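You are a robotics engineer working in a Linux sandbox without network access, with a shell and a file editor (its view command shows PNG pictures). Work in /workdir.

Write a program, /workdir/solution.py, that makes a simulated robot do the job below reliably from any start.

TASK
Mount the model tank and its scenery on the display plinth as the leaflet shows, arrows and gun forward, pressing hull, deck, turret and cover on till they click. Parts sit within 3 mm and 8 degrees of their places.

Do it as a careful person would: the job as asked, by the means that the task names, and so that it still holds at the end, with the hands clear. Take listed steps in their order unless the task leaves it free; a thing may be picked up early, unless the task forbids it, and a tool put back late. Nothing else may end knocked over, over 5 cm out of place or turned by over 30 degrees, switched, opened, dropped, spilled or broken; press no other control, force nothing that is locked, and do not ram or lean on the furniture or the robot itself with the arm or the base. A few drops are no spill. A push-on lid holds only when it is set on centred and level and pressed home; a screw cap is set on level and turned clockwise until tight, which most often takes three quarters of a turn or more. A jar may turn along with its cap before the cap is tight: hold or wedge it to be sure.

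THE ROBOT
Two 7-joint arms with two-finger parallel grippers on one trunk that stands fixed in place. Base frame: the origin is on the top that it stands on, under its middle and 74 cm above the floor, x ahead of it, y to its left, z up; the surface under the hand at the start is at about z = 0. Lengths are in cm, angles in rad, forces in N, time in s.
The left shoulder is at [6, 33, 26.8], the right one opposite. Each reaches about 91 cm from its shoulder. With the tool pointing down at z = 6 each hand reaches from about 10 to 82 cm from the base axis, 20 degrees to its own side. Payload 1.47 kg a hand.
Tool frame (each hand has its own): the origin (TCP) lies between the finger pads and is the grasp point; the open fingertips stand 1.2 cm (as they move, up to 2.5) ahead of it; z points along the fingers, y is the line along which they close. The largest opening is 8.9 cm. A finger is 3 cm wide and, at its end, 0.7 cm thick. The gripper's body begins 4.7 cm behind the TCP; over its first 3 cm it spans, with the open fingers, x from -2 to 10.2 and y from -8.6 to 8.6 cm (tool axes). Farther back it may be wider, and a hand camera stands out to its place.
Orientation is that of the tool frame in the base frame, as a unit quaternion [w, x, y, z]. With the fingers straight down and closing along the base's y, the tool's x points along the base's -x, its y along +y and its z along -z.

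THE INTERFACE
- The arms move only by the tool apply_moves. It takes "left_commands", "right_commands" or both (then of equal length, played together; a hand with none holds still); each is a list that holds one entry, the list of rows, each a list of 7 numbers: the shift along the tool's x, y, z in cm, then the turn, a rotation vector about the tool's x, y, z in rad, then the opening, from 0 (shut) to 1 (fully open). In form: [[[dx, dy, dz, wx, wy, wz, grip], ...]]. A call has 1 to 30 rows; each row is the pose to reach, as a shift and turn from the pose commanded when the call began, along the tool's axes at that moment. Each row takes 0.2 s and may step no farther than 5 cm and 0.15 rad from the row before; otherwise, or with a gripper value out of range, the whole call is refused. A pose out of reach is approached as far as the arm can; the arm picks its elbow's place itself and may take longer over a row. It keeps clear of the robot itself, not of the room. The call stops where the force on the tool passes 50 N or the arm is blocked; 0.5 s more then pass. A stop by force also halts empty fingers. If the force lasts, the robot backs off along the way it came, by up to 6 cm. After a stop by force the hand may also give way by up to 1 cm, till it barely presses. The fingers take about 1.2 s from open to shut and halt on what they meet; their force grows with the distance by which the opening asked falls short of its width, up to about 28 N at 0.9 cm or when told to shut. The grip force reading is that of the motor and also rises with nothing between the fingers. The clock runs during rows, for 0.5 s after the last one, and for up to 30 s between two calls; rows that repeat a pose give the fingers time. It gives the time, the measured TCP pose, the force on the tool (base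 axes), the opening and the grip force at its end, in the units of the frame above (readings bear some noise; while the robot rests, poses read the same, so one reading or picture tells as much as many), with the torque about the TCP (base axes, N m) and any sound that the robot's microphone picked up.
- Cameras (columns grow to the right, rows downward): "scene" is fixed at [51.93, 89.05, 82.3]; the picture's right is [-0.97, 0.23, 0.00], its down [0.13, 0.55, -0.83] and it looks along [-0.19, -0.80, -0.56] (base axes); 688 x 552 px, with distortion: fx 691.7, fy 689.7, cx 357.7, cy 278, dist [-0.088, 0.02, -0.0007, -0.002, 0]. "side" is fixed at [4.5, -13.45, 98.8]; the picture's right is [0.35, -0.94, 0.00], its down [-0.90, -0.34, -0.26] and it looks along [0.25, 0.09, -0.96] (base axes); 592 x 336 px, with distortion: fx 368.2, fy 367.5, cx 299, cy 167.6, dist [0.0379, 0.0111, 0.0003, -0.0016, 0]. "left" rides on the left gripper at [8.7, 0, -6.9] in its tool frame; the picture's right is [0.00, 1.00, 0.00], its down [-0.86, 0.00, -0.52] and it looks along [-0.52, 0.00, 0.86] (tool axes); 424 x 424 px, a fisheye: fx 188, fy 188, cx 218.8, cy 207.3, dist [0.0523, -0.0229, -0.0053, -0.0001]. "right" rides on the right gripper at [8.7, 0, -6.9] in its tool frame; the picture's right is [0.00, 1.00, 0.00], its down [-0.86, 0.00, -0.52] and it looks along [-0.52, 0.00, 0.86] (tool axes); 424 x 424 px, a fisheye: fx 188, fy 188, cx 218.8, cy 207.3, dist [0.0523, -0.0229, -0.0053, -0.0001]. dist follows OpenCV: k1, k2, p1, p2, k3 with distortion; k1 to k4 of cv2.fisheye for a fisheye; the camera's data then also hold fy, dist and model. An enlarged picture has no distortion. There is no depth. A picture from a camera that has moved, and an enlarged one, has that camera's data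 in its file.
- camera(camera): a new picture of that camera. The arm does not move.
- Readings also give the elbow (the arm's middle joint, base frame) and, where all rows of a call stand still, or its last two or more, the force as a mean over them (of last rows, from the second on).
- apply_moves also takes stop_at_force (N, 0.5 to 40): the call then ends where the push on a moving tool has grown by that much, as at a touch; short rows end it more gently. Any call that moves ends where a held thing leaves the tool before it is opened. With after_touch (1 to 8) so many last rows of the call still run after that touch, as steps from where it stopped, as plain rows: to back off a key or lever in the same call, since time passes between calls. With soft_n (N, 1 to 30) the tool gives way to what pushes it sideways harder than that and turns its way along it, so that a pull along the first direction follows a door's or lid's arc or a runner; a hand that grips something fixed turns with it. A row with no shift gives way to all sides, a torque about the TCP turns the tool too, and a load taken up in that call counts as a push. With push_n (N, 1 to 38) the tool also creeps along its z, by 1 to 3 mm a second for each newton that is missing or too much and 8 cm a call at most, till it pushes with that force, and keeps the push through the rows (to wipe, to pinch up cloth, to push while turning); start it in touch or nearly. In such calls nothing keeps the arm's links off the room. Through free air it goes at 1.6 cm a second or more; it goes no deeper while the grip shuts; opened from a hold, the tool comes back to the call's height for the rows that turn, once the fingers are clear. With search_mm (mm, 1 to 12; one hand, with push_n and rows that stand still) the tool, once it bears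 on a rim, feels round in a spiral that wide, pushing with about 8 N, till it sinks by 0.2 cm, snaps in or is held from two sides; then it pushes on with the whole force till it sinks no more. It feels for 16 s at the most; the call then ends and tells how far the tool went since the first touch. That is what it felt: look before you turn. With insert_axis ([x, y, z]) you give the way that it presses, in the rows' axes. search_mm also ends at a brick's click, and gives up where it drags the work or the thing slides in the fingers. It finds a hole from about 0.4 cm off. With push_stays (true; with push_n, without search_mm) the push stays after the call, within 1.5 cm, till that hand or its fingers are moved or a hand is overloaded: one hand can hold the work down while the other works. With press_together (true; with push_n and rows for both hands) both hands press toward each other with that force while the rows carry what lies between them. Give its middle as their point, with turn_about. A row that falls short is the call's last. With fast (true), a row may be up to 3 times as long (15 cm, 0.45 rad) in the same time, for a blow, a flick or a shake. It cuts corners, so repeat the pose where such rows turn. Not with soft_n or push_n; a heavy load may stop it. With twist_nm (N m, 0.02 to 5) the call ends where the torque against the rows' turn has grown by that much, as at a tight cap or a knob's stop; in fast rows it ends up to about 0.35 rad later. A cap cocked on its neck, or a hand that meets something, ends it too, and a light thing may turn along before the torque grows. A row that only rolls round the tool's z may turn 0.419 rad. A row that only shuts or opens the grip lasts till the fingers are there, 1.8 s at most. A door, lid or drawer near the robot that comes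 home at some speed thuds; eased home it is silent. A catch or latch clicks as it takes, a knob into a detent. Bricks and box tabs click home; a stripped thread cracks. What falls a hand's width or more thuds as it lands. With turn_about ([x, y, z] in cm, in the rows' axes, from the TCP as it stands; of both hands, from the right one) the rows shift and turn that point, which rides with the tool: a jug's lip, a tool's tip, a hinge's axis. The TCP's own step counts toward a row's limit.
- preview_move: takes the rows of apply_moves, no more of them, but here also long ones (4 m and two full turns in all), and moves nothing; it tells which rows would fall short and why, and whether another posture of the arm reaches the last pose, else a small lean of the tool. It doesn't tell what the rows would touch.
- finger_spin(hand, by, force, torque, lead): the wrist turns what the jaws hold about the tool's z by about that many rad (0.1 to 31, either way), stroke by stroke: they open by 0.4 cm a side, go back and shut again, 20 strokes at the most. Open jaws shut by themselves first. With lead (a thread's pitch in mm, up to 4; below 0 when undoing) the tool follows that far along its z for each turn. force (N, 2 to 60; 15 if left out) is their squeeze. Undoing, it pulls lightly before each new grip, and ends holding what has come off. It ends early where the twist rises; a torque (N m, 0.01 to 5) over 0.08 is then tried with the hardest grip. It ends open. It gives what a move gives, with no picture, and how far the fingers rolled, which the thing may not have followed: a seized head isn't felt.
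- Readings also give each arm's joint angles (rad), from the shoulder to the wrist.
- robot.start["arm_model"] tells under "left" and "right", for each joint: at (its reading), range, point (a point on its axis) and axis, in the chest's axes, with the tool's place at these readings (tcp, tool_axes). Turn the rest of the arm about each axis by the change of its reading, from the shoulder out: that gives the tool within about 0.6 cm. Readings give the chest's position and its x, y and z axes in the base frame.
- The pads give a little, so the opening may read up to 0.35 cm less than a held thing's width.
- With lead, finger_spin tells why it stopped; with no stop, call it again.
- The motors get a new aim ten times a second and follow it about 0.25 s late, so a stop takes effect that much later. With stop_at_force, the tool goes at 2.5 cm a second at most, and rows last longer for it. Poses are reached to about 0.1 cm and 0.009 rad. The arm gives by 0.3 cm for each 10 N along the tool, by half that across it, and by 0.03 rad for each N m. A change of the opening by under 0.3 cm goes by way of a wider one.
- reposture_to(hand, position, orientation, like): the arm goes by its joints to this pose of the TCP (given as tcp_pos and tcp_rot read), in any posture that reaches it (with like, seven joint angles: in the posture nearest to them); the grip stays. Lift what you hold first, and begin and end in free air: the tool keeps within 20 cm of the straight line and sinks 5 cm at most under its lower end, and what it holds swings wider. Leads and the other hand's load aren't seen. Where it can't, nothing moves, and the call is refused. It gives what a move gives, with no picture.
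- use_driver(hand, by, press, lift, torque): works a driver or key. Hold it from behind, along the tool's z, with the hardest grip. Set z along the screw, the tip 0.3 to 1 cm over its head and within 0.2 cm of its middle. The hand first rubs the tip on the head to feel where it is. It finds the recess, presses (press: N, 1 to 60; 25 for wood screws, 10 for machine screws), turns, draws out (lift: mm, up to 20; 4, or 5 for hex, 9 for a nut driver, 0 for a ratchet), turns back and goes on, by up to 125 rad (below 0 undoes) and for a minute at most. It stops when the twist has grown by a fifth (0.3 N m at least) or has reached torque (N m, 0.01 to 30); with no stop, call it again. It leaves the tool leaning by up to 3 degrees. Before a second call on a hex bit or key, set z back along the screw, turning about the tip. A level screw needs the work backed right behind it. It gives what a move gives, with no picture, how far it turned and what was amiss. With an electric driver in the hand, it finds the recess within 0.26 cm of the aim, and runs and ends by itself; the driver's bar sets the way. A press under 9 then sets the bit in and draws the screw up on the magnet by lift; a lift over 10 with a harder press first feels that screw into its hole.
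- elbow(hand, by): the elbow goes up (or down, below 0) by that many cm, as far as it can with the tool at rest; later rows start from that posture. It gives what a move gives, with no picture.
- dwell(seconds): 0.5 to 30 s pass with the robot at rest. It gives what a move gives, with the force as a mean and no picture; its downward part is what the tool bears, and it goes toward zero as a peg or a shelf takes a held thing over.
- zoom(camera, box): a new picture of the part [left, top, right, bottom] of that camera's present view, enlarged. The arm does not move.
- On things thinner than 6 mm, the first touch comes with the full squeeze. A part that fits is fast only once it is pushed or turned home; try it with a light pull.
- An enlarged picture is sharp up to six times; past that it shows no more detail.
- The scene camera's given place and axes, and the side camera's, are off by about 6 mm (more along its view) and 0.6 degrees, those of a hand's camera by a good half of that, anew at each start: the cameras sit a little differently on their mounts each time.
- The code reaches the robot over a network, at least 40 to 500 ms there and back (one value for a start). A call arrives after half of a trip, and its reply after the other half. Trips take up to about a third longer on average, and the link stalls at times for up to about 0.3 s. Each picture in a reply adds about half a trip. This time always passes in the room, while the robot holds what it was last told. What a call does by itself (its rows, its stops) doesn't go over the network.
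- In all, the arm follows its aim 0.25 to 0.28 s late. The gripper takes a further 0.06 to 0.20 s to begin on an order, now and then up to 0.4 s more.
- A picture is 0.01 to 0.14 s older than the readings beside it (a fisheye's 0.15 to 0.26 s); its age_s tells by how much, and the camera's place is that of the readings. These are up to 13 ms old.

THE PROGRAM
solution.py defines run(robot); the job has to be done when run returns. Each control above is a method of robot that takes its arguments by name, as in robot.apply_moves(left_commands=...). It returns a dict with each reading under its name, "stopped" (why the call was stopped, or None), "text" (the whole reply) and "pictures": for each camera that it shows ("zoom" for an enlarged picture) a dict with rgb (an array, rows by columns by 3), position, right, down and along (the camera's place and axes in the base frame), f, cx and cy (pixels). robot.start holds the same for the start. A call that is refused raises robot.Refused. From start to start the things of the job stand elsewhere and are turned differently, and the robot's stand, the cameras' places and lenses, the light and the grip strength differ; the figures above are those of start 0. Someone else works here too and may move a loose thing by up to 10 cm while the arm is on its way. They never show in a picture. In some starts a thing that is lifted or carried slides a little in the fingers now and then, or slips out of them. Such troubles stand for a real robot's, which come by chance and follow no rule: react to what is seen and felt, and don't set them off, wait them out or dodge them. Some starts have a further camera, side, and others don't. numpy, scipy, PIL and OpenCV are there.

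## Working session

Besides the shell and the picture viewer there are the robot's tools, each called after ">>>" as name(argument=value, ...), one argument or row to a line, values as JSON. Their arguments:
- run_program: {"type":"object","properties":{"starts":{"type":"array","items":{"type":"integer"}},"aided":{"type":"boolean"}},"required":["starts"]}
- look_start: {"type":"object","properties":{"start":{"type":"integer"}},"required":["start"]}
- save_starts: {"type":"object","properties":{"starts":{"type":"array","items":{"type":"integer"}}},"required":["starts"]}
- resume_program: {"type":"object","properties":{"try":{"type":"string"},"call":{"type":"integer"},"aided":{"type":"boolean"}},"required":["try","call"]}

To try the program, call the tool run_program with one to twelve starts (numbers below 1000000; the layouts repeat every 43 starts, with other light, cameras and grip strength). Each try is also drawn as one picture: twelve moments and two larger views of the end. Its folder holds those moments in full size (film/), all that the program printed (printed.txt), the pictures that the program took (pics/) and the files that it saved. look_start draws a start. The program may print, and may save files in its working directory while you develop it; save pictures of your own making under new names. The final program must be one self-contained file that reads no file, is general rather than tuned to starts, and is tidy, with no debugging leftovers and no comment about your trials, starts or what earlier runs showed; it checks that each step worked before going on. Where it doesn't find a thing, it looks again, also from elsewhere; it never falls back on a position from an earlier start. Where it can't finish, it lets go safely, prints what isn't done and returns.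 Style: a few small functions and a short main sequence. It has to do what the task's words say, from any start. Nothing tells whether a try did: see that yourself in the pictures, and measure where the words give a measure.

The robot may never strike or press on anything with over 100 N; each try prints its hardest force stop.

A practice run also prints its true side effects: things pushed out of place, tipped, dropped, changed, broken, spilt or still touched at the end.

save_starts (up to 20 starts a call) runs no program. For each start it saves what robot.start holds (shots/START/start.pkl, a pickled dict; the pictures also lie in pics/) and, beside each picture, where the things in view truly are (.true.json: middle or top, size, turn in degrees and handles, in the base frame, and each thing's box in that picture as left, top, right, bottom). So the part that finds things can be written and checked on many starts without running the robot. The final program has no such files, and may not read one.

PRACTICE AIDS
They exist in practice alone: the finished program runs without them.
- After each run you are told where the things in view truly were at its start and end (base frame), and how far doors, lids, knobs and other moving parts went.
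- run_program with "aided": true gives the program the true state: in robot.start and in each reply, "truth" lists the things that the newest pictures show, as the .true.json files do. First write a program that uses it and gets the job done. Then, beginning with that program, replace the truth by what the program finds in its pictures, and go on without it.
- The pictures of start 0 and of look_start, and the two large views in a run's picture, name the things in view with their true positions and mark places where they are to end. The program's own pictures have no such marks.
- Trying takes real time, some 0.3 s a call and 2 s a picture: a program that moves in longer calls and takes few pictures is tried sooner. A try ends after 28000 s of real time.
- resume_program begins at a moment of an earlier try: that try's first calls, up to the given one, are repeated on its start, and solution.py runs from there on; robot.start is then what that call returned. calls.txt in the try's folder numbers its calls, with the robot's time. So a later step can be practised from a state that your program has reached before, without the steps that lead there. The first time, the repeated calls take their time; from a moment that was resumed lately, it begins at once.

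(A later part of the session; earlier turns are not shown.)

```bash
cd /workdir/dev; cat src/7_job.py; cat harness.py drop.py
```

```text
# ---------------------------------------------------------------- the job

LOOKOUTS = (-60, -38, -16, 6, 28)   # y of the camera in the views that cover the table
SPREAD = 64                         # how far apart in y parts of this kit may lie
ASIDE = (-2, 13), (9, 22), (-8, 16)  # y of the camera from a part in the two views that inspect it
SIGHTS = [(2.3, -2, 0, 10), (0.8, -4, 8, 14), (0.8, -4, -8, 14), (0, -1, 0, 10), (-0.8, -4, 8, 14), (-2.3, -2, 0, 10)]
SPIRALS = np.linspace(0.05, 0.17, 18), np.linspace(0.12, 0.35, 28)


def lookout(y):
    return np.array([27, np.clip(y, LOOKOUTS[0], LOOKOUTS[-1] + 2) - 8.7, 27, pi / 2, 0])


class Job:
    def __init__(self, robot):
        self.robot = robot
        self.left, self.right = self.arms = [Arm(robot, side) for side in ("left", "right")]
        self.plinth, *self.parts = self.kit = make_kit()
        self.arm = None     # the one at work
        self.seats = {}     # the mounted parts and their frames on the plinth
        self.places = []    # where parts lay at first
        self.searches = 0

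    def use(self, arm):
        """Parks the other arm, so that this one has the table to itself."""
        if self.arm is not arm:
            (self.left if arm is self.right else self.right).park()
            self.arm = arm
        if arm.grip < 1 and not arm.load:
            arm.open(FULL_OPENING)

    def others(self, part):
        """The rest of the kit, with the poses."""
        poses = {other: other.pose for other in self.kit if other is not part and other.pose is not None}
        return poses | {other: self.plinth.pose @ seat for other, seat in self.seats.items() if other is not part}

    # ------------------------------------------------------------ looking

    def survey(self):
        """Notes where each part seems to be, and then makes sure."""
        self.use(self.right)
        for y in LOOKOUTS:
            self.arm.travel(lookout(y))
            view = self.arm.look()
            for part in self.kit:
                likeness, pose = next(sweep(view, part))
                if likeness > part.likeness:
                    part.likeness, part.pose = likeness, pose
        for part in sorted(self.kit, key=lambda part: part.pose[1, 3]):
            if self.among_kit(part.pose):
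                part.likeness, part.pose = self.inspect(part, part.pose[:2, 3])
                if part.likeness > part.par:
                    part.known, part.lost = True, False
                    self.places.append(part.pose[:2, 3])

    def among_kit(self, pose):
        return all(abs(pose[1, 3] - y) < SPREAD for _, y in self.places)

    def inspect(self, part, place):
        """The part's likeness and pose near that place, from enlarged views from two sides."""
        radius, views = norm(part.points[:, :2], axis=1).max() + 1.5, []
        for y in sorted(place[1] + np.array(ASIDE[self.searches % 3]), key=lambda y: norm(lookout(y) - self.arm.pose)):
            self.arm.travel(lookout(y))
            views.append(self.arm.look(lathe((radius, 0), (radius, 2)) + (*place, 0)))
        near_plinth = gap(moved(inv(self.plinth.pose), [(*place, 1.5)]), self.plinth.points) < 2
        levels = {0, 1.8, max(1.8, part.seat[2])} if part.upset and near_plinth else {0}
        return next(matches(views, part, all_ways(part, place, levels), (2, 2)))

    def guesses(self, part):
        """Places where the part may be, beginning near where it was. Each search looks from other lookouts."""
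        self.searches += 1
        for y in sorted(np.add(LOOKOUTS, 7 * (self.searches % 3 - 1)), key=lambda y: abs(y - 3 - part.pose[1, 3])):
            self.arm.travel(lookout(y))
            for likeness, pose in islice(sweep(self.arm.look(), part), 3):
                taken = any(not other.lost and other.likeness > likeness and other is not self.plinth
                            and gap(moved(inv(there), [pose[:3, 3]]), other.points) < 0.1
                            for other, there in self.others(part).items())
                if likeness > 0.55 * part.par and not taken and (self.among_kit(pose) or part.was_near(pose)):
                    yield pose[:2, 3]

    def find(self, part):
        """Searches the table for the part. Near where it was, a poorer match does if there is no good one."""
        self.use(self.right)
        finds = []
        for place in self.guesses(part):
            likeness, pose = self.inspect(part, place)
            if likeness > (0.75 if part.was_near(pose) else 0.93) * part.par:
                finds.append((likeness, pose))
            if likeness > part.par:
                break
        if not finds:
            raise Setback(f"the {part.name} did not turn up in any view")
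        part.likeness, part.pose = max(finds, key=lambda find: find[0])
        part.known, part.lost = True, False

    def hide_mounted(self, view):
        view.hide([moved(self.plinth.pose @ seat, piece) for part, seat in self.seats.items() for piece in part.pieces])
        return view

    def measure(self, part):
        """Measures the part from where the hand is. Tells whether it is still about where it was."""
        view = self.arm.look(moved(part.pose, np.vstack(part.pieces)))
        turns = [shifted(part.pose, 0, 0, turn) for turn in np.radians([0] if part.ways is ANY_WAY else range(-8, 9, 2))]
        likeness, pose = next(matches([view], part, turns, (2.5, 2.5)))
        part.lost = likeness < 0.65 * min(part.par, part.likeness) or norm(pose[:2, 3] - part.pose[:2, 3]) > 1.8
        if not part.lost:
            fits = [fit(self.hide_mounted(view), part, start) for start in (pose, part.pose)]
            part.pose = max(fits, key=lambda fitted: support(view, part, fitted))
        return not part.lost

    def calibrate(self):
        """Finds how the arm's camera sits, from views of the plinth from several sides."""
        arm, middle, views = self.arm, self.plinth.pose[:2, 3], []
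        for twist, *place in SIGHTS[::1 if arm.pose[3] > arm.azimuth(arm.pose) else -1]:
            yaw = atan2(*(middle - arm.base)[::-1]) + twist
            sight = arm.easy_near(np.r_[moved(frame(*middle, 0, yaw), place), yaw, 0])
            if arm.reaches(arm.route(arm.pose, sight, arm.shape())):
                arm.travel(sight)
                views.append(self.hide_mounted(arm.look(moved(self.plinth.pose, self.plinth.points))))
        if len(views) < 4:
            arm.stalls += 1
            raise Setback(f"the {arm.side} arm could not look at the plinth from all sides")
        pose = fit_mount(views, self.plinth, self.plinth.pose)
        if min(support(view, self.plinth, pose) for view in views) < 0.35:
            arm.mount_error[:] = 0
            self.plinth.lost = True
            raise Setback("the views of the plinth do not agree")
        self.plinth.pose, arm.calibrated = pose, True

    # ------------------------------------------------------------ planning

    def crowding(self, part, hand, opening):
        """Grows as the hand at that frame comes near the room or other parts."""
        points = moved(hand, hand_points(opening))
        cost = room_cost(points, max(LEAFLET_FOOT, hand[0, 3] + 3)) + 20 * max(0, 0.6 - moved(hand, BODY)[:, 2].min())
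        for other, pose in self.others(part).items():
            if norm(pose[:2, 3] - hand[:2, 3]) < 35:
                room = min(gap(moved(inv(pose), points), solid) for solid in other.solids)
                cost += max(0, 1 - room) + 20 * np.clip(-room, 0, 0.5)
        return cost

    def ranked(self, part, pose, carries):
        """The carries of the part from that pose by either arm, as (cost, arm, carry), easiest first."""
        options = []
        for carry in carries:
            ends = pose @ carry.grip, carry.goal @ carry.grip
            cost = carry.cost + sum(self.crowding(part, end, carry.width + play) for end, play in zip(ends, (1.6, 0.8)))
            for arm in self.arms:
                strain = sum(arm.strain(arm.unwound(hand_pose(end))) for end in ends)
                options.append((cost + strain + 0.8 * (arm is self.left) + arm.distrust(ends[0]), arm, carry))
        return sorted(options, key=lambda option: option[0])

    def choose(self, part, carries, limit):
        """Puts the arm to work that can do one of the carries most easily, and gives that carry, if any."""
        for cost, arm, carry in self.ranked(part, part.pose, carries)[:20]:
            if cost < limit:
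                self.use(arm)
                if not arm.calibrated:
                    self.calibrate()
                pick, place = (arm.unwound(hand_pose(end @ carry.grip)) for end in (part.pose, carry.goal))
                empty = hand_points(carry.width + 1.6)
                loaded = np.vstack([empty, moved(inv(carry.grip), part.points)])
                if arm.reaches([*arm.route(arm.pose, above(pick, empty), empty), pick,
                                *arm.route(above(pick, loaded), above(place, loaded), loaded), raised(place, -0.3)]):
                    return carry

    def onward(self, part, pose):
        """The carries that take the part on from that pose: to its seat, or first onto its foot."""
        return seatings(part, self.plinth.pose) if upright(pose) else list(rightings(part, pose))

    def handy_places(self, part):
        """Free places among those of the kit from which the part is easy to take on, as (cost, level frame)."""
        taken = np.vstack([np.linspace(pose[:3, 3], moved(pose, other.points), 5).reshape(-1, 3)
                           for other, pose in self.others(part).items()])
        spots = [(one + other) / 2 for one, other in combinations_with_replacement(self.places, 2)]
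        radius = norm(part.points[:, :2], axis=1).max()
        rooms = [norm(taken[:, :2] - spot, axis=1).min() - radius for spot in spots]
        best = np.argsort([0.15 * abs(spot[0] - LANE) - min(room, 7) for spot, room in zip(spots, rooms)])[:8]
        lie = inv(level_under(part, part.pose)) @ part.pose
        levels = [frame(*spots[i], 0, turn * pi / 4) for i in best if rooms[i] > 1 for turn in range(8)]
        costs = [self.ranked(part, level @ lie, self.onward(part, level @ lie)[::3])[0][0] for level in levels]
        return [(costs[i], levels[i]) for i in np.argsort(costs)[:8]]

    # ------------------------------------------------------------ handling

    def pick(self, part, carry):
        def goal():
            return arm.pose + difference(hand_pose(part.pose @ carry.grip), arm.pose)

        arm = self.arm
        arm.tried.append(part.pose @ carry.grip)
        arm.travel(above(goal(), hand_points(carry.width + 1.6)))
        if not self.measure(part):
            raise Setback(f"the {part.name} had moved")
        arm.open(carry.width + 1.6)
        arm.move(above(goal(), arm.shape()))
        part.upset = True
        if arm.move(raised(goal(), 0.5), step=0.5, stop_at_force=4):
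            raise Setback(f"the fingers met something on their way down to the {part.name}")
        if not self.measure(part):
            raise Setback(f"the {part.name} did not lie between the fingers")
        arm.move(goal(), step=0.15, stop_at_force=3)
        arm.close()
        if not (carry.width - 0.4 if upright(part.pose) else 0.4 * carry.width) < arm.opening < carry.width + 0.4:
            raise Setback(f"the fingers did not close on the {part.name}")
        shift = (inv(arm.at) @ part.pose - inv(carry.grip))[:3, 3]     # the pads centre and square the part
        if arm.move(raised(arm.pose, 0.8), step=0.3, stop_at_force=8):
            raise Setback(f"the {part.name} did not come up")
        arm.load, arm.hold = part, frame(shift[0], 0, shift[2]) @ inv(carry.grip)
        arm.rise()

    def put_down(self, goal):
        arm, part = self.arm, self.arm.load
        pose = above(arm.unwound(hand_pose(goal @ inv(arm.hold))), arm.shape(), 0)
        arm.travel(above(pose, arm.shape()))
        if not arm.move(raised(pose, 1), step=0.4, stop_at_force=3):
            arm.touch(pose)
        part.pose, part.lost = goal, True
        arm.release()

    def sink(self, part, home):
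        """Feels for the ground beside the pocket, then works the part in. Tells whether it went in."""
        arm, aside = self.arm, home + np.r_[-0.3 * np.sign(part.seat[1]) * self.plinth.pose[:2, 1], 0, 0, 0]
        arm.move(raised(aside, arm.pose[2] - home[2]))
        ground = arm.touch(aside)
        arm.move(raised(aside, ground + 0.25), raised(home, ground + 0.25), step=0.2)
        for radii in (None, *SPIRALS):
            if radii is not None:
                arm.wiggle(home, radii, 2)
            if arm.touch(home) < ground - 0.65 * part.depth:
                return True
        return False

    def press(self, part, home):
        """Presses on the part's top with the fingertips."""
        arm, top = self.arm, raised(home, part.points[:, 2].max() - part.grip)
        arm.move(raised(top, 1.1), step=1)
        arm.open(part.width - 1.5)
        arm.touch(top, 8)
        arm.move(raised(top, 1.1), step=1)
        arm.open(part.width + 2)

    def click(self, part, home, due):
        """Works the part onto its seat and presses it. Tells whether it clicked, and else grips it again."""
        arm, self.arm.load = self.arm, None
        arm.open(arm.opening - 0.17)    # a light grip lets it settle
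        for radii in (None, *SPIRALS):
            if arm.clicks < due and radii is not None:
                arm.wiggle(home, radii, 1.5)
            if arm.clicks < due:
                arm.touch(home, 3)
        arm.open(part.width + 0.8)
        if arm.clicks < due:
            self.press(part, home)
        if arm.clicks < due:
            arm.move(raised(home, 0.15), step=0.3, stop_at_force=3)
            arm.close()
            arm.load = part
        return arm.clicks >= due

    def insert(self, part, seat):
        def home():
            return arm.unwound(hand_pose(self.plinth.pose @ seat @ inv(arm.hold)))

        arm, due = self.arm, self.arm.clicks + 1
        for _ in range(3):
            arm.travel(above(home(), arm.shape()))
            if not self.measure(self.plinth):
                raise Setback("the plinth had moved")
            arm.move(above(home(), arm.shape()))
            if not arm.move(raised(home(), part.depth + 0.9), step=0.4, stop_at_force=3):
                if self.click(part, home(), due) if part.clicks else self.sink(part, home()):
                    arm.release()
                    return
            arm.rise()
        raise Setback(f"the {part.name} did not go into its seat")

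    def advance(self, part):
        """Takes the part to its seat if it can, and else to where that will be easier."""
        if not self.places:
            self.survey()
        for thing in self.plinth, part:
            if thing.lost:
                self.find(thing)
        plinth, on_table = self.plinth.pose, level_under(part, part.pose)[2, 3] < 0.5
        onward = on_table and self.choose(part, self.onward(part, part.pose), 9)
        carry = onward or self.choose(part, shifts(part, self.handy_places(part)), 40)
        if not carry:
            raise Setback(f"no arm can take the {part.name} from where it lies")
        self.pick(part, carry)
        if onward and upright(part.pose):
            seat = inv(plinth) @ carry.goal
            self.insert(part, seat)
            self.seats[part] = seat
            self.plinth.paints += [(moved(seat, piece), colour) for piece, colour in part.paints]
        else:
            self.put_down(carry.goal)

    def recover(self, part):
        """Puts back what the hand holds, and gets it clear."""
        part.lost = True
        if self.arm.load:
            self.arm.rise()
            self.put_down(part.pose)
        else:
            self.arm.release()

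    def attempt(self, step, *arguments):
        """Tells whether the step went through."""
        try:
            step(*arguments)
        except (Setback, self.robot.Refused) as setback:
            print(f"Setback: {setback}.")
            return False
        return True

    def mount(self, part):
        """Tells whether the part could be mounted."""
        for _ in range(12):
            going = self.attempt(self.advance, part) or any(self.attempt(self.recover, part) for _ in range(3))
            if part in self.seats or not going:
                break
        return part in self.seats


def run(robot):
    job = Job(robot)
    done = all(job.mount(part) for part in job.parts)
    if job.arm.load:
        job.attempt(job.arm.abandon)
    job.attempt(job.arm.park)
    print("All parts are mounted." if done else f"Not mounted: {', '.join(p.name for p in job.parts[len(job.seats):])}.")


# ================================================================ DEV HARNESS
import pickle, time, traceback, builtins
TN={'plinth':'display plinth','wall':'miniature brick wall','name plate':'name plate','drums':'miniature oil drums','tree':'miniature fir tree','hull':'tracked lower hull','deck':'model deck','turret':'model turret','cover':'clear display cover'}
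TRUTH={}; PICS=[]; LOG=[]; CALLS=[0]; JOB=[]; TAG=['']; AIDED=[0]
np.set_printoptions(precision=3,suppress=True,linewidth=200)
def log(*a): LOG.append('[%d] '%CALLS[0]+' '.join(str(x) for x in a))
def print(*a): log('PRINT',*a); builtins.print(*a)
def true_pose(name):
    t=TRUTH.get(TN[name])
    if t is None: return None
    return frame(*t['centre'][:2],max(0,t['foot_top_z'][0]) if t['foot_top_z'][0]>.3 else 0,np.radians(t['yaw']))@frame({'hull':.08,'turret':2.9}.get(name,0))
def brief(T): return None if T is None else np.r_[T[:3,3],np.degrees(Rotation.from_matrix(T[:3,:3]).as_euler('ZYX'))].round(2)
def tr(name):
    t=TRUTH.get(TN[name]); return None if t is None else (t['centre'],t['yaw'],t['tilt'],t['foot_top_z'])
class Spy:
    def __init__(s,robot):
        s.last=dict(robot.start); s.robot=robot; s.start=robot.start; s.Refused=robot.Refused; s.note(robot.start)
    def note(s,o):
        for t in o.get('truth') or []:
            old=TRUTH.get(t['name']); held=[TN[a.load.name] for j in JOB for a in j.arms if a.load]
            if old and t['name'] in TN.values() and t['name'] not in held and (norm(np.subtract(old['centre'],t['centre']))>.19): (t['name']==TN['plinth'] or not any(TN[p.name]==t['name'] for j in JOB for p in j.seats)) and log('MOVED',t['name'],old['centre'],old['yaw'],'->',t['centre'],t['yaw'],t['tilt'])
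            TRUTH[t['name']]=t
    def __getattr__(s,name):
        def call(**kw):
            o=getattr(s.robot,name)(**kw)
            if name=='preview_move':
                if 'every row' not in o['text']: log('preview',list(kw)[0][:5],o['text'][:150].replace('\n',' '))
                return o
            CALLS[0]+=1; s.note(o); s.last.update(o)
            for sd in ('left','right'):
                if sd+'_commands' in kw and o[sd+'_elbow'][2]<34: log('WARN elbow',sd,o[sd+'_elbow'],o[sd+'_tcp_pos'],o[sd+'_joint angles'])
            if 'leant' in o['text']: log('WARN',[l for l in o['text'].split('\n') if 'leant' in l])
            side=next((k.split('_')[0] for k in kw if k.endswith('_commands')),None)
            if side and (o['stopped'] and 'force on the tool changed' not in o['stopped'] or o.get('heard') and o['heard']!='snap' or any('out of reach' in k for k in o) or VERBOSE):
                log('  ',side,np.array(o[side+'_tcp_pos']),'F',o[side+'_force'],'w',o[side+'_width'],str(o['stopped'])[:70],'HEARD '+str(o['heard']) if o.get('heard') else '',['SHORT' for k in o if 'out of reach' in k] or '')
            return o
        return call
VERBOSE=False
def wrap_method(cls,name,after=None,before=None):
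    f=getattr(cls,name)
    def g(self,*a,**k):
        if before: before(self,*a,**k)
        r=f(self,*a,**k)
        if after: after(self,r,*a,**k)
        return r
    setattr(cls,name,g)
def keep(arm,view,*a,**k):
    p=dict(view.picture); p['rgb']=cv2.imencode('.png',p['rgb'])[1]
    st=[f.name for f in traceback.extract_stack() if f.name not in('g','keep','run','<module>')][-4:]
    PICS.append(dict(pic=p,side=arm.side,call=CALLS[0],opening=arm.opening,truth=dict(TRUTH),err=arm.mount_error,load=arm.load and arm.load.name,hold=arm.hold,stack=st,tag=TAG[0],poses={q.name:q.pose for q in JOB[0].kit}))
wrap_method(Arm,'look',keep)
wrap_method(Job,'__init__',lambda j,r,*a:JOB.append(j))
wrap_method(Job,'calibrate',lambda j,r:log('calibrated',j.arm.side,j.arm.mount_error,err(j.plinth)))
wrap_method(Job,'mount',lambda j,r,p,*a:(r and AIDED[0] and j.arm.look(moved(j.others(None)[p],p.points)),log('DONE' if r else 'GAVE UP',p.name,rel(p))),lambda j,p,*a:(TAG.__setitem__(0,p.name),log('=====',p.name,'t',getattr(j.right.robot,'last',{}).get('time_s') if CALLS[0] else 0)))
def err(p,pose=None):
    t=true_pose(p.name); pose=p.pose if pose is None else pose
    if t is None: return brief(pose).tolist()
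    if tr(p.name)[2]>5 or not upright(pose): return brief(level_under(p,pose))[:4].tolist(),'up' if upright(pose) else 'lying',tr(p.name)
    return 'err',brief(inv(t)@pose)[:4].tolist()
wrap_method(Job,'inspect',lambda j,r,p,pl:log('inspect',p.name,pl.round(0),'%.2f'%r[0],'LOW' if r[0]<p.par else '',err(p,r[1])))
LAST=[0]
_matches=matches
def matches(*a):
    for x in _matches(*a): LAST[0]=x; yield x
wrap_method(Job,'measure',lambda j,r,p:log('measure',p.name,'%.2f'%LAST[0][0],'' if r else 'WARN lost','fit moved %.2f'%norm((p.pose-LAST[0][1])[:2,3]),err(p)))
wrap_method(Job,'choose',lambda j,r,p,c,l:log('choose',l,r and (j.arm.side,hand_pose(p.pose@r.grip).round(2).tolist(),hand_pose(r.goal@r.grip).round(2).tolist(),round(j.ranked(p,p.pose,[r])[0][0],1))))
wrap_method(Job,'pick',lambda j,r,p,c:log('picked w',j.arm.opening,j.arm.robot.last[j.arm.side+'_finger_force'],round(j.arm.grip*8.9,2)))
wrap_method(Job,'put_down',lambda j,r,g:log('put_down',brief(g),tr(TAG[0])))
wrap_method(Arm,'touch',lambda a,r,g,f=0:log('   touch %.2f'%r,a.robot.last[a.side+'_force'],a.clicks,rel(next(p for p in JOB[0].kit if p.name==TAG[0]))))
wrap_method(Arm,'wiggle',lambda a,r,g,rr,f:log('   wiggle %d %.2f'%(len(rr),a.at[2,3]-g[2]),a.clicks))
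wrap_method(Job,'press',lambda j,r,p,h:log('PRESSED',p.name,j.arm.clicks,rel(p)))
def rel(p):
    if true_pose('plinth') is None or true_pose(p.name) is None: return ''
    return 'off',(brief(inv(true_pose('plinth')@frame(*p.seat))@true_pose(p.name))[:4]).tolist(),'tilt',tr(p.name)[2]
HELD={}
def after_play(arm,r,poses,**k):
    if arm.load and TN[arm.load.name] in TRUTH:
        t=TRUTH[TN[arm.load.name]]; p=np.r_[moved(inv(arm.at),t['centre']),t['tilt']]
        old=HELD.get(id(arm.load))
        if old is None or old[1]!=GRASPS[0] or abs(p-old[0])[:3].max()>.17 or abs(p-old[0])[3]>1:
            if old is not None and old[1]==GRASPS[0]: log('SLID',arm.load.name,(p-old[0]).round(2),'hand tilt %.2f'%arm.pose[4],'z %.1f'%arm.pose[2],'tilt',t['tilt'])
            HELD[id(arm.load)]=(p,GRASPS[0])
    if r and 'stop_at_force' in k and 'touch' not in [f.name for f in traceback.extract_stack()]: log('WARN guard',(arm.at[:3,3]-poses[-1][:3]).round(2),k['stop_at_force'],'F',arm.robot.last[arm.side+'_force'])
GRASPS=[0]
def after_open(arm,r,w):
    if 'click'==traceback.extract_stack()[-3].name and w<arm.opening-.05: log('light grip',arm.robot.last[arm.side+'_finger_force'])
    if w==0:
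        GRASPS[0]+=1
        for q in JOB[0].kit:
            t=TRUTH.get(TN[q.name])
            if t: HELD[id(q)]=(np.r_[moved(inv(arm.at),t['centre']),t['tilt']],GRASPS[0])
wrap_method(Arm,'play',after_play); wrap_method(Arm,'open',after_open)
_run=run
def run(robot):
    t=time.time(); c=time.process_time(); AIDED[0]='truth' in robot.start
    try: _run(Spy(robot))
    except Exception: log('CRASH',traceback.format_exc()); builtins.print('CRASH')
    finally:
        log('END real %.0f cpu %.0f pics %d'%(time.time()-t,time.process_time()-c,len(PICS)))
        open('log.txt','w').write('\n'.join(LOG)+'\n'); pickle.dump(PICS,open('views.pkl','wb'))

# deliberate drops (practice only)
import random
RNG=random.Random(); DROPPED=set()
_insert=Job.insert
def insert(job,part,seat):
    arm=job.arm
    if not DROPPED: RNG.seed(str(job.robot.start['right_tcp_pos'])+str(job.robot.start['left_force'])); DROPPED.update(RNG.sample([p.name for p in job.parts],4))
    if part.name not in DROPPED:
        DROPPED.add(part.name)
        R=arm.route(arm.pose,above(arm.unwound(hand_pose(job.plinth.pose@seat@inv(arm.hold))),arm.shape()),arm.shape())
        k=RNG.choice([2,3,4,5,6,7,8]); poses=[arm.pose]
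        for g in R[:k]:
            ch=g-poses[-1]; c=int(max(norm(ch[:3])/4,norm(ch[3:])/.13))+1; poses.extend(np.linspace(poses[-1],g,c+1)[1:])
        if len(poses)>8: arm.move(*poses[1:-7]); poses=poses[-8:]
        rows=arm.rows(poses[1:]+poses[-1:]*2)
        for r in list(rows.values())[0][0][-5:]: r[6]=min(1,(arm.opening+1.5)/8.9)
        arm.read(arm.robot.apply_moves(**rows)); arm.track(poses[-1]); arm.open(0); log('DROP',part.name,k); arm.move(arm.pose)
    return _insert(job,part,seat)
Job.insert=insert
```

```bash
cd /workdir/dev; cat lg.py; ls ../runs | tail -12; grep -n "=====\|DONE\|GAVE" ../runs/039_start58/log.txt; awk '/===== tree/,/===== hull/' ../runs/039_start58/log.txt | cut -c1-220
```

```text
import sys,glob,re
# compact log view: lg.py run [starts] ; env V=1 for more
import os
pat=os.environ.get('P','PRINT|CRASH|Error|GAVE|HEARD|stopped|SHORT|END|LOW|put_down|WARN')
for st in (sys.argv[2:] or ['*']):
  for f in sorted(glob.glob('/workdir/runs/%03d_start%s/log.txt'%(int(sys.argv[1]),st)),key=lambda f:int(f.split('start')[1].split('/')[0])):
    L=open(f).read().split('\n'); cur=None; n={}
    for l in L:
        if '=====' in l: cur=l.split('===== ')[1].split(' t ')[0][-5:]
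        if ' wiggle ' in l: n[cur]=n.get(cur,0)+1
    print('##',f.split('/')[-2],'wiggles',' '.join('%s:%d'%x for x in n.items()))
    seen={}
    for l in L:
        key=re.sub(r'[-\d\s.,]','',l)[:22]; seen[key]=seen.get(key,0)+1
        if re.search(pat,l) and seen[key]<=int(os.environ.get('N',2)): print('  ',re.sub(' +',' ',l)[:int(os.environ.get('W',170))])
037_start68
037_start78
037_start85
038_start0
039_start47
039_start52
039_start54
039_start56
039_start57
039_start58
039_start64
039_start67
1:[0] ===== wall t 0
30:[110] DONE wall ('off', [0.03, -0.06, 0.0, 180.0], 'tilt', 0)
31:[110] ===== name plate t 250.4
51:[177] DONE name plate ('off', [0.0, -0.02, 0.0, -0.0], 'tilt', 0)
52:[177] ===== drums t 388.4
64:[204] DONE drums ('off', [0.03, -0.02, 0.0, 180.0], 'tilt', 0)
65:[204] ===== tree t 450.1
100:[298] DONE tree ('off', [0.01, 0.04, 0.0, 178.0], 'tilt', 0)
101:[298] ===== hull t 664.8
179:[570] DONE hull ('off', [0.08, 0.03, 0.0, -0.0], 'tilt', 0)
180:[570] ===== deck t 1238.4
201:[616] DONE deck ('off', [-0.0, 0.03, 0.03, -0.0], 'tilt', 0)
202:[616] ===== turret t 1324.2
213:[640] DONE turret ('off', [0.08, -0.01, 0.0, -0.0], 'tilt', 0)
214:[640] ===== cover t 1374.8
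228:[665] DONE cover ('off', [-0.0, 0.0, 0.0, -0.0], 'tilt', 0)
[204] ===== tree t 450.1
[205] choose 9 ('right', [46.02, -40.96, 3.46, -1.75, -0.21], [22.43, -36.7, 4.76, -0.8, -0.21], np.float64(2.8))
[207] measure tree 0.96  fit moved 0.11 ('err', [-0.04, -0.14, 0.0, -131.43])
[211] measure tree 0.96  fit moved 0.11 ('err', [-0.07, -0.17, 0.0, -113.26])
[215] MOVED miniature fir tree [45.8, -41.6, 2.1] 162.0 -> [45.7, -41.6, 3.0] 162.0 0
[216] picked w 2.0 17.7 1.45
[218] DROP tree 4
[219] PRINT Setback: the tree slipped out of the fingers.
[229] inspect tree [ 45. -33.] 0.96  ([45.41, -31.97, 0.0, 155.0], 'lying', ([44.5, -31.5, 0.8], -115.0, 99, [-0.7, 2.3]))
[229] choose 9 None
[229] choose 40 ('right', [45.41, -31.97, 2.88, -0.44, 0.21], [29.05, -51.62, 2.88, -1.57, 0.21], np.float64(2.7))
[231] measure tree 0.88  fit moved 0.26 ([45.48, -31.94, -0.0, 152.34], 'lying', ([44.5, -31.5, 0.8], -115.0, 99, [-0.7, 2.3]))
[235] measure tree 0.82  fit moved 0.27 ([45.52, -31.94, -0.0, 152.53], 'lying', ([44.5, -31.5, 0.8], -115.0, 99, [-0.7, 2.3]))
[239] MOVED miniature fir tree [44.6, -31.4, 0.8] -116.0 -> [44.4, -31.6, 1.6] -116.0 99
[240] picked w 1.97 17.7 1.42
[241]    right [ 29.12 -51.74  10.36] F [0.6, 0.0, 0.7] w 1.39 stopped in row 16 (right hand): the held thing left the tool; the comm HEARD thud 
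[241] PRINT Setback: the tree slipped out of the fingers.
[251] inspect tree [ 29. -47.] 0.95  ([29.08, -46.22, 0.0, 85.0], 'lying', ([29.1, -45.3, 0.8], -47.0, 99, [-0.7, 2.3]))
[251] choose 9 ('right', [29.27, -44.02, 2.56, -1.66, 1.12], [28.91, -48.1, 2.93, -1.66, -0.61], np.float64(0.5))
[254] measure tree 0.94  fit moved 0.15 ([29.1, -46.17, 0.0, 81.97], 'lying', ([29.1, -45.3, 0.8], -47.0, 99, [-0.7, 2.3]))
[258] measure tree 0.95  fit moved 0.17 ([29.06, -46.24, 0.0, 81.88], 'lying', ([29.1, -45.3, 0.8], -47.0, 99, [-0.7, 2.3]))
[262] MOVED miniature fir tree [29.2, -45.3, 0.8] -44.0 -> [29.2, -45.2, 1.7] -44.0 99
[263] picked w 1.89 17.3 1.34
[264] SLID tree [  0.02   0.03  -0.02 -98.  ] hand tilt -0.61 z 10.3 tilt 1
[266]    touch 0.06 [-0.2, 0.7, 0.4] 0 ('off', [2.0, 11.46, -1.3, -151.0], 'tilt', 1)
[268] put_down [ 29.08 -46.22   0.   175.     0.     0.  ] ([29.0, -46.1, 2.1], 73.0, 0, [0.0, 4.2])
[276] inspect tree [ 29. -46.] 0.97  ('err', [-0.08, -0.02, 0.0, 2.0])
[276] choose 9 ('right', [29.0, -46.18, 3.46, -0.26, -0.21], [22.43, -36.7, 4.76, -0.8, -0.21], np.float64(2.7))
[278] measure tree 0.97  fit moved 0.03 ('err', [-0.05, -0.03, 0.0, -3.65])
[282] measure tree 0.95  fit moved 0.13 ('err', [-0.03, -0.03, 0.0, 1.76])
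[286] MOVED miniature fir tree [29.0, -46.1, 2.1] 73.0 -> [29.0, -46.2, 2.9] 73.0 0
[287] picked w 1.95 16.8 1.4
[289] measure plinth 0.93  fit moved 0.15 ('err', [0.02, 0.07, 0.0, -0.19])
[293]    touch 0.53 [0.1, -0.4, 1.3] 0 ('off', [0.01, -0.1, 0.5, 178.0], 'tilt', 1)
[295]    touch 0.04 [0.0, 0.6, 1.0] 0 ('off', [0.01, 0.04, 0.0, 178.0], 'tilt', 0)
[298] DONE tree ('off', [0.01, 0.04, 0.0, 178.0], 'tilt', 0)
[298] ===== hull t 664.8
```

```bash
cd /workdir/dev; cat off.py; cat ed.py; cat x3.py; ls /workdir /workdir/shots | head -80
```

```text
import sys,pickle,glob; sys.path.insert(0,'/workdir/dev')
from sol import *
np.set_printoptions(precision=3,suppress=True,linewidth=200)
TN={'plinth':'display plinth','wall':'miniature brick wall','name plate':'name plate','drums':'miniature oil drums','tree':'miniature fir tree','hull':'tracked lower hull','deck':'model deck','turret':'model turret','cover':'clear display cover'}
KIT={p.name:p for p in make_kit()}
def load(run,start='*'):
    out=[]
    for f in sorted(glob.glob('/workdir/runs/%03d_start%s/views.pkl'%(run,start))):
        V=pickle.load(open(f,'rb'))
        for v in V: v['run']=run; v['start']=int(f.split('start')[1].split('/')[0])
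        out+=V
    return out
WH={}
def white(v):
    k=v['run'],v['start'],v['side']
    if k not in WH: WH[k]=np.median(cv2.imread('/workdir/runs/%03d_start%d/pics/000_%s.png'%k)[-55:-25,180:260,::-1],axis=(0,1))
    return WH[k]
def mkview(v,err=None,load=True):
    p=dict(v['pic'],rgb=cv2.imdecode(v['pic']['rgb'],-1))
    hid=[moved(v['hold'],q) for q in KIT[v['load']].pieces] if load and v['load'] and v['load']!='cover' else []
    w=View(p,white(v),v['err'] if err is None else err); w.hide([moved(w.hand,q) for q in (*fingers(v['opening']),*hid)]); return w
def true_pose(v,name):
    t=v['truth'].get(TN[name])
    if t is None: return None
    return frame(*t['centre'][:2],t['foot_top_z'][0] if t['foot_top_z'][0]>.3 else 0,np.radians(t['yaw']))@frame({'hull':.08,'turret':2.9}.get(name,0))
def brief(T): return np.r_[T[:3,3],np.degrees(Rotation.from_matrix(T[:3,:3]).as_euler('ZYX'))].round(3)
def draw(view,items=(),text='',sc=1.0,gain=1.2):
    im=cv2.resize(np.clip(view.rgb[...,::-1]*170*gain,0,255).astype(np.uint8),None,fx=sc,fy=sc,interpolation=cv2.INTER_CUBIC if sc>1 else cv2.INTER_AREA)
    for part,pose in items:
        pts,n=outline(view,part,pose)
        for q in view.project(moved(pose,pts))[::2]: cv2.circle(im,tuple(np.round(((q+.5)*sc-.5)*16).astype(int).tolist()),10,(255,0,255),-1,cv2.LINE_AA,4)
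    cv2.putText(im,text,(3,13),0,.45,(0,255,255))
    return im
def sheet(ims,cols,out='/workdir/dev/t.png'):
    ims=list(ims); h=max(i.shape[0] for i in ims); w=max(i.shape[1] for i in ims)
    ims=[cv2.copyMakeBorder(i,0,h-i.shape[0],0,w-i.shape[1],0) for i in ims]
    while len(ims)%cols: ims.append(ims[0]*0)
    cv2.imwrite(out,np.vstack([np.hstack(ims[i:i+cols]) for i in range(0,len(ims),cols)]))
def sub(path,old,new,count=1):
    path='/workdir/dev/'+path; s=open(path).read(); assert old in s,('missing',path,old[:60]); open(path,'w').write(s.replace(old,new) if count==0 else s.replace(old,new,count))
def between(path,a,b,new):
    path='/workdir/dev/'+path; s=open(path).read(); i=s.index(a); j=s.index(b,i+1) if b else len(s); open(path,'w').write(s[:i]+new+s[j:])

def begin(robot):
    robot.start['pictures']={s:robot.camera(camera=s)['pictures'][s] for s in ('left','right')}
    job=Job(robot); job.arm=job.right; return job,job.right
def st(job,*names):
    return [(n,rel(next(p for p in job.kit if p.name==n))[1::2]) for n in names]
def _run(robot):
    job,arm=begin(robot); arm.grip=0; names=['hull','deck']
    p=arm.pose.copy()
    arm.open(arm.opening+.8)
    w,z=(2.4,4.27)
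    arm.move(raised(p,2)); arm.open(w)
    top=np.r_[p[:2],z+fingertip(w),p[3:]]
    arm.move(raised(top,.6))
    robot.dwell(seconds=30); robot.dwell(seconds=30)
    for f in (4,6,6,6):
        arm.touch(raised(top,-1),f); log('press',f,st(job,*names))
        arm.move(raised(top,.4))
    for f in (3,6):
        arm.touch(top,2)
        arm.wiggle(top,np.linspace(.03,.1,12),f); log('wig',f,st(job,*names))
        arm.move(raised(top,1)); arm.move(raised(top,.4))
    for f in (12,12,16,20,20):
        arm.touch(raised(top,-1),f); log('press',f,st(job,*names))
        arm.move(raised(top,.4))
/workdir:
dev
pics
runs
shots
solution.py
start0

/workdir/shots:
0
1
10
11
12
13
14
15
16
17
18
19
2
20
21
22
23
24
25
26
27
28
29
3
30
31
32
33
34
35
36
37
38
39
4
40
41
42
5
6
7
8
9
```

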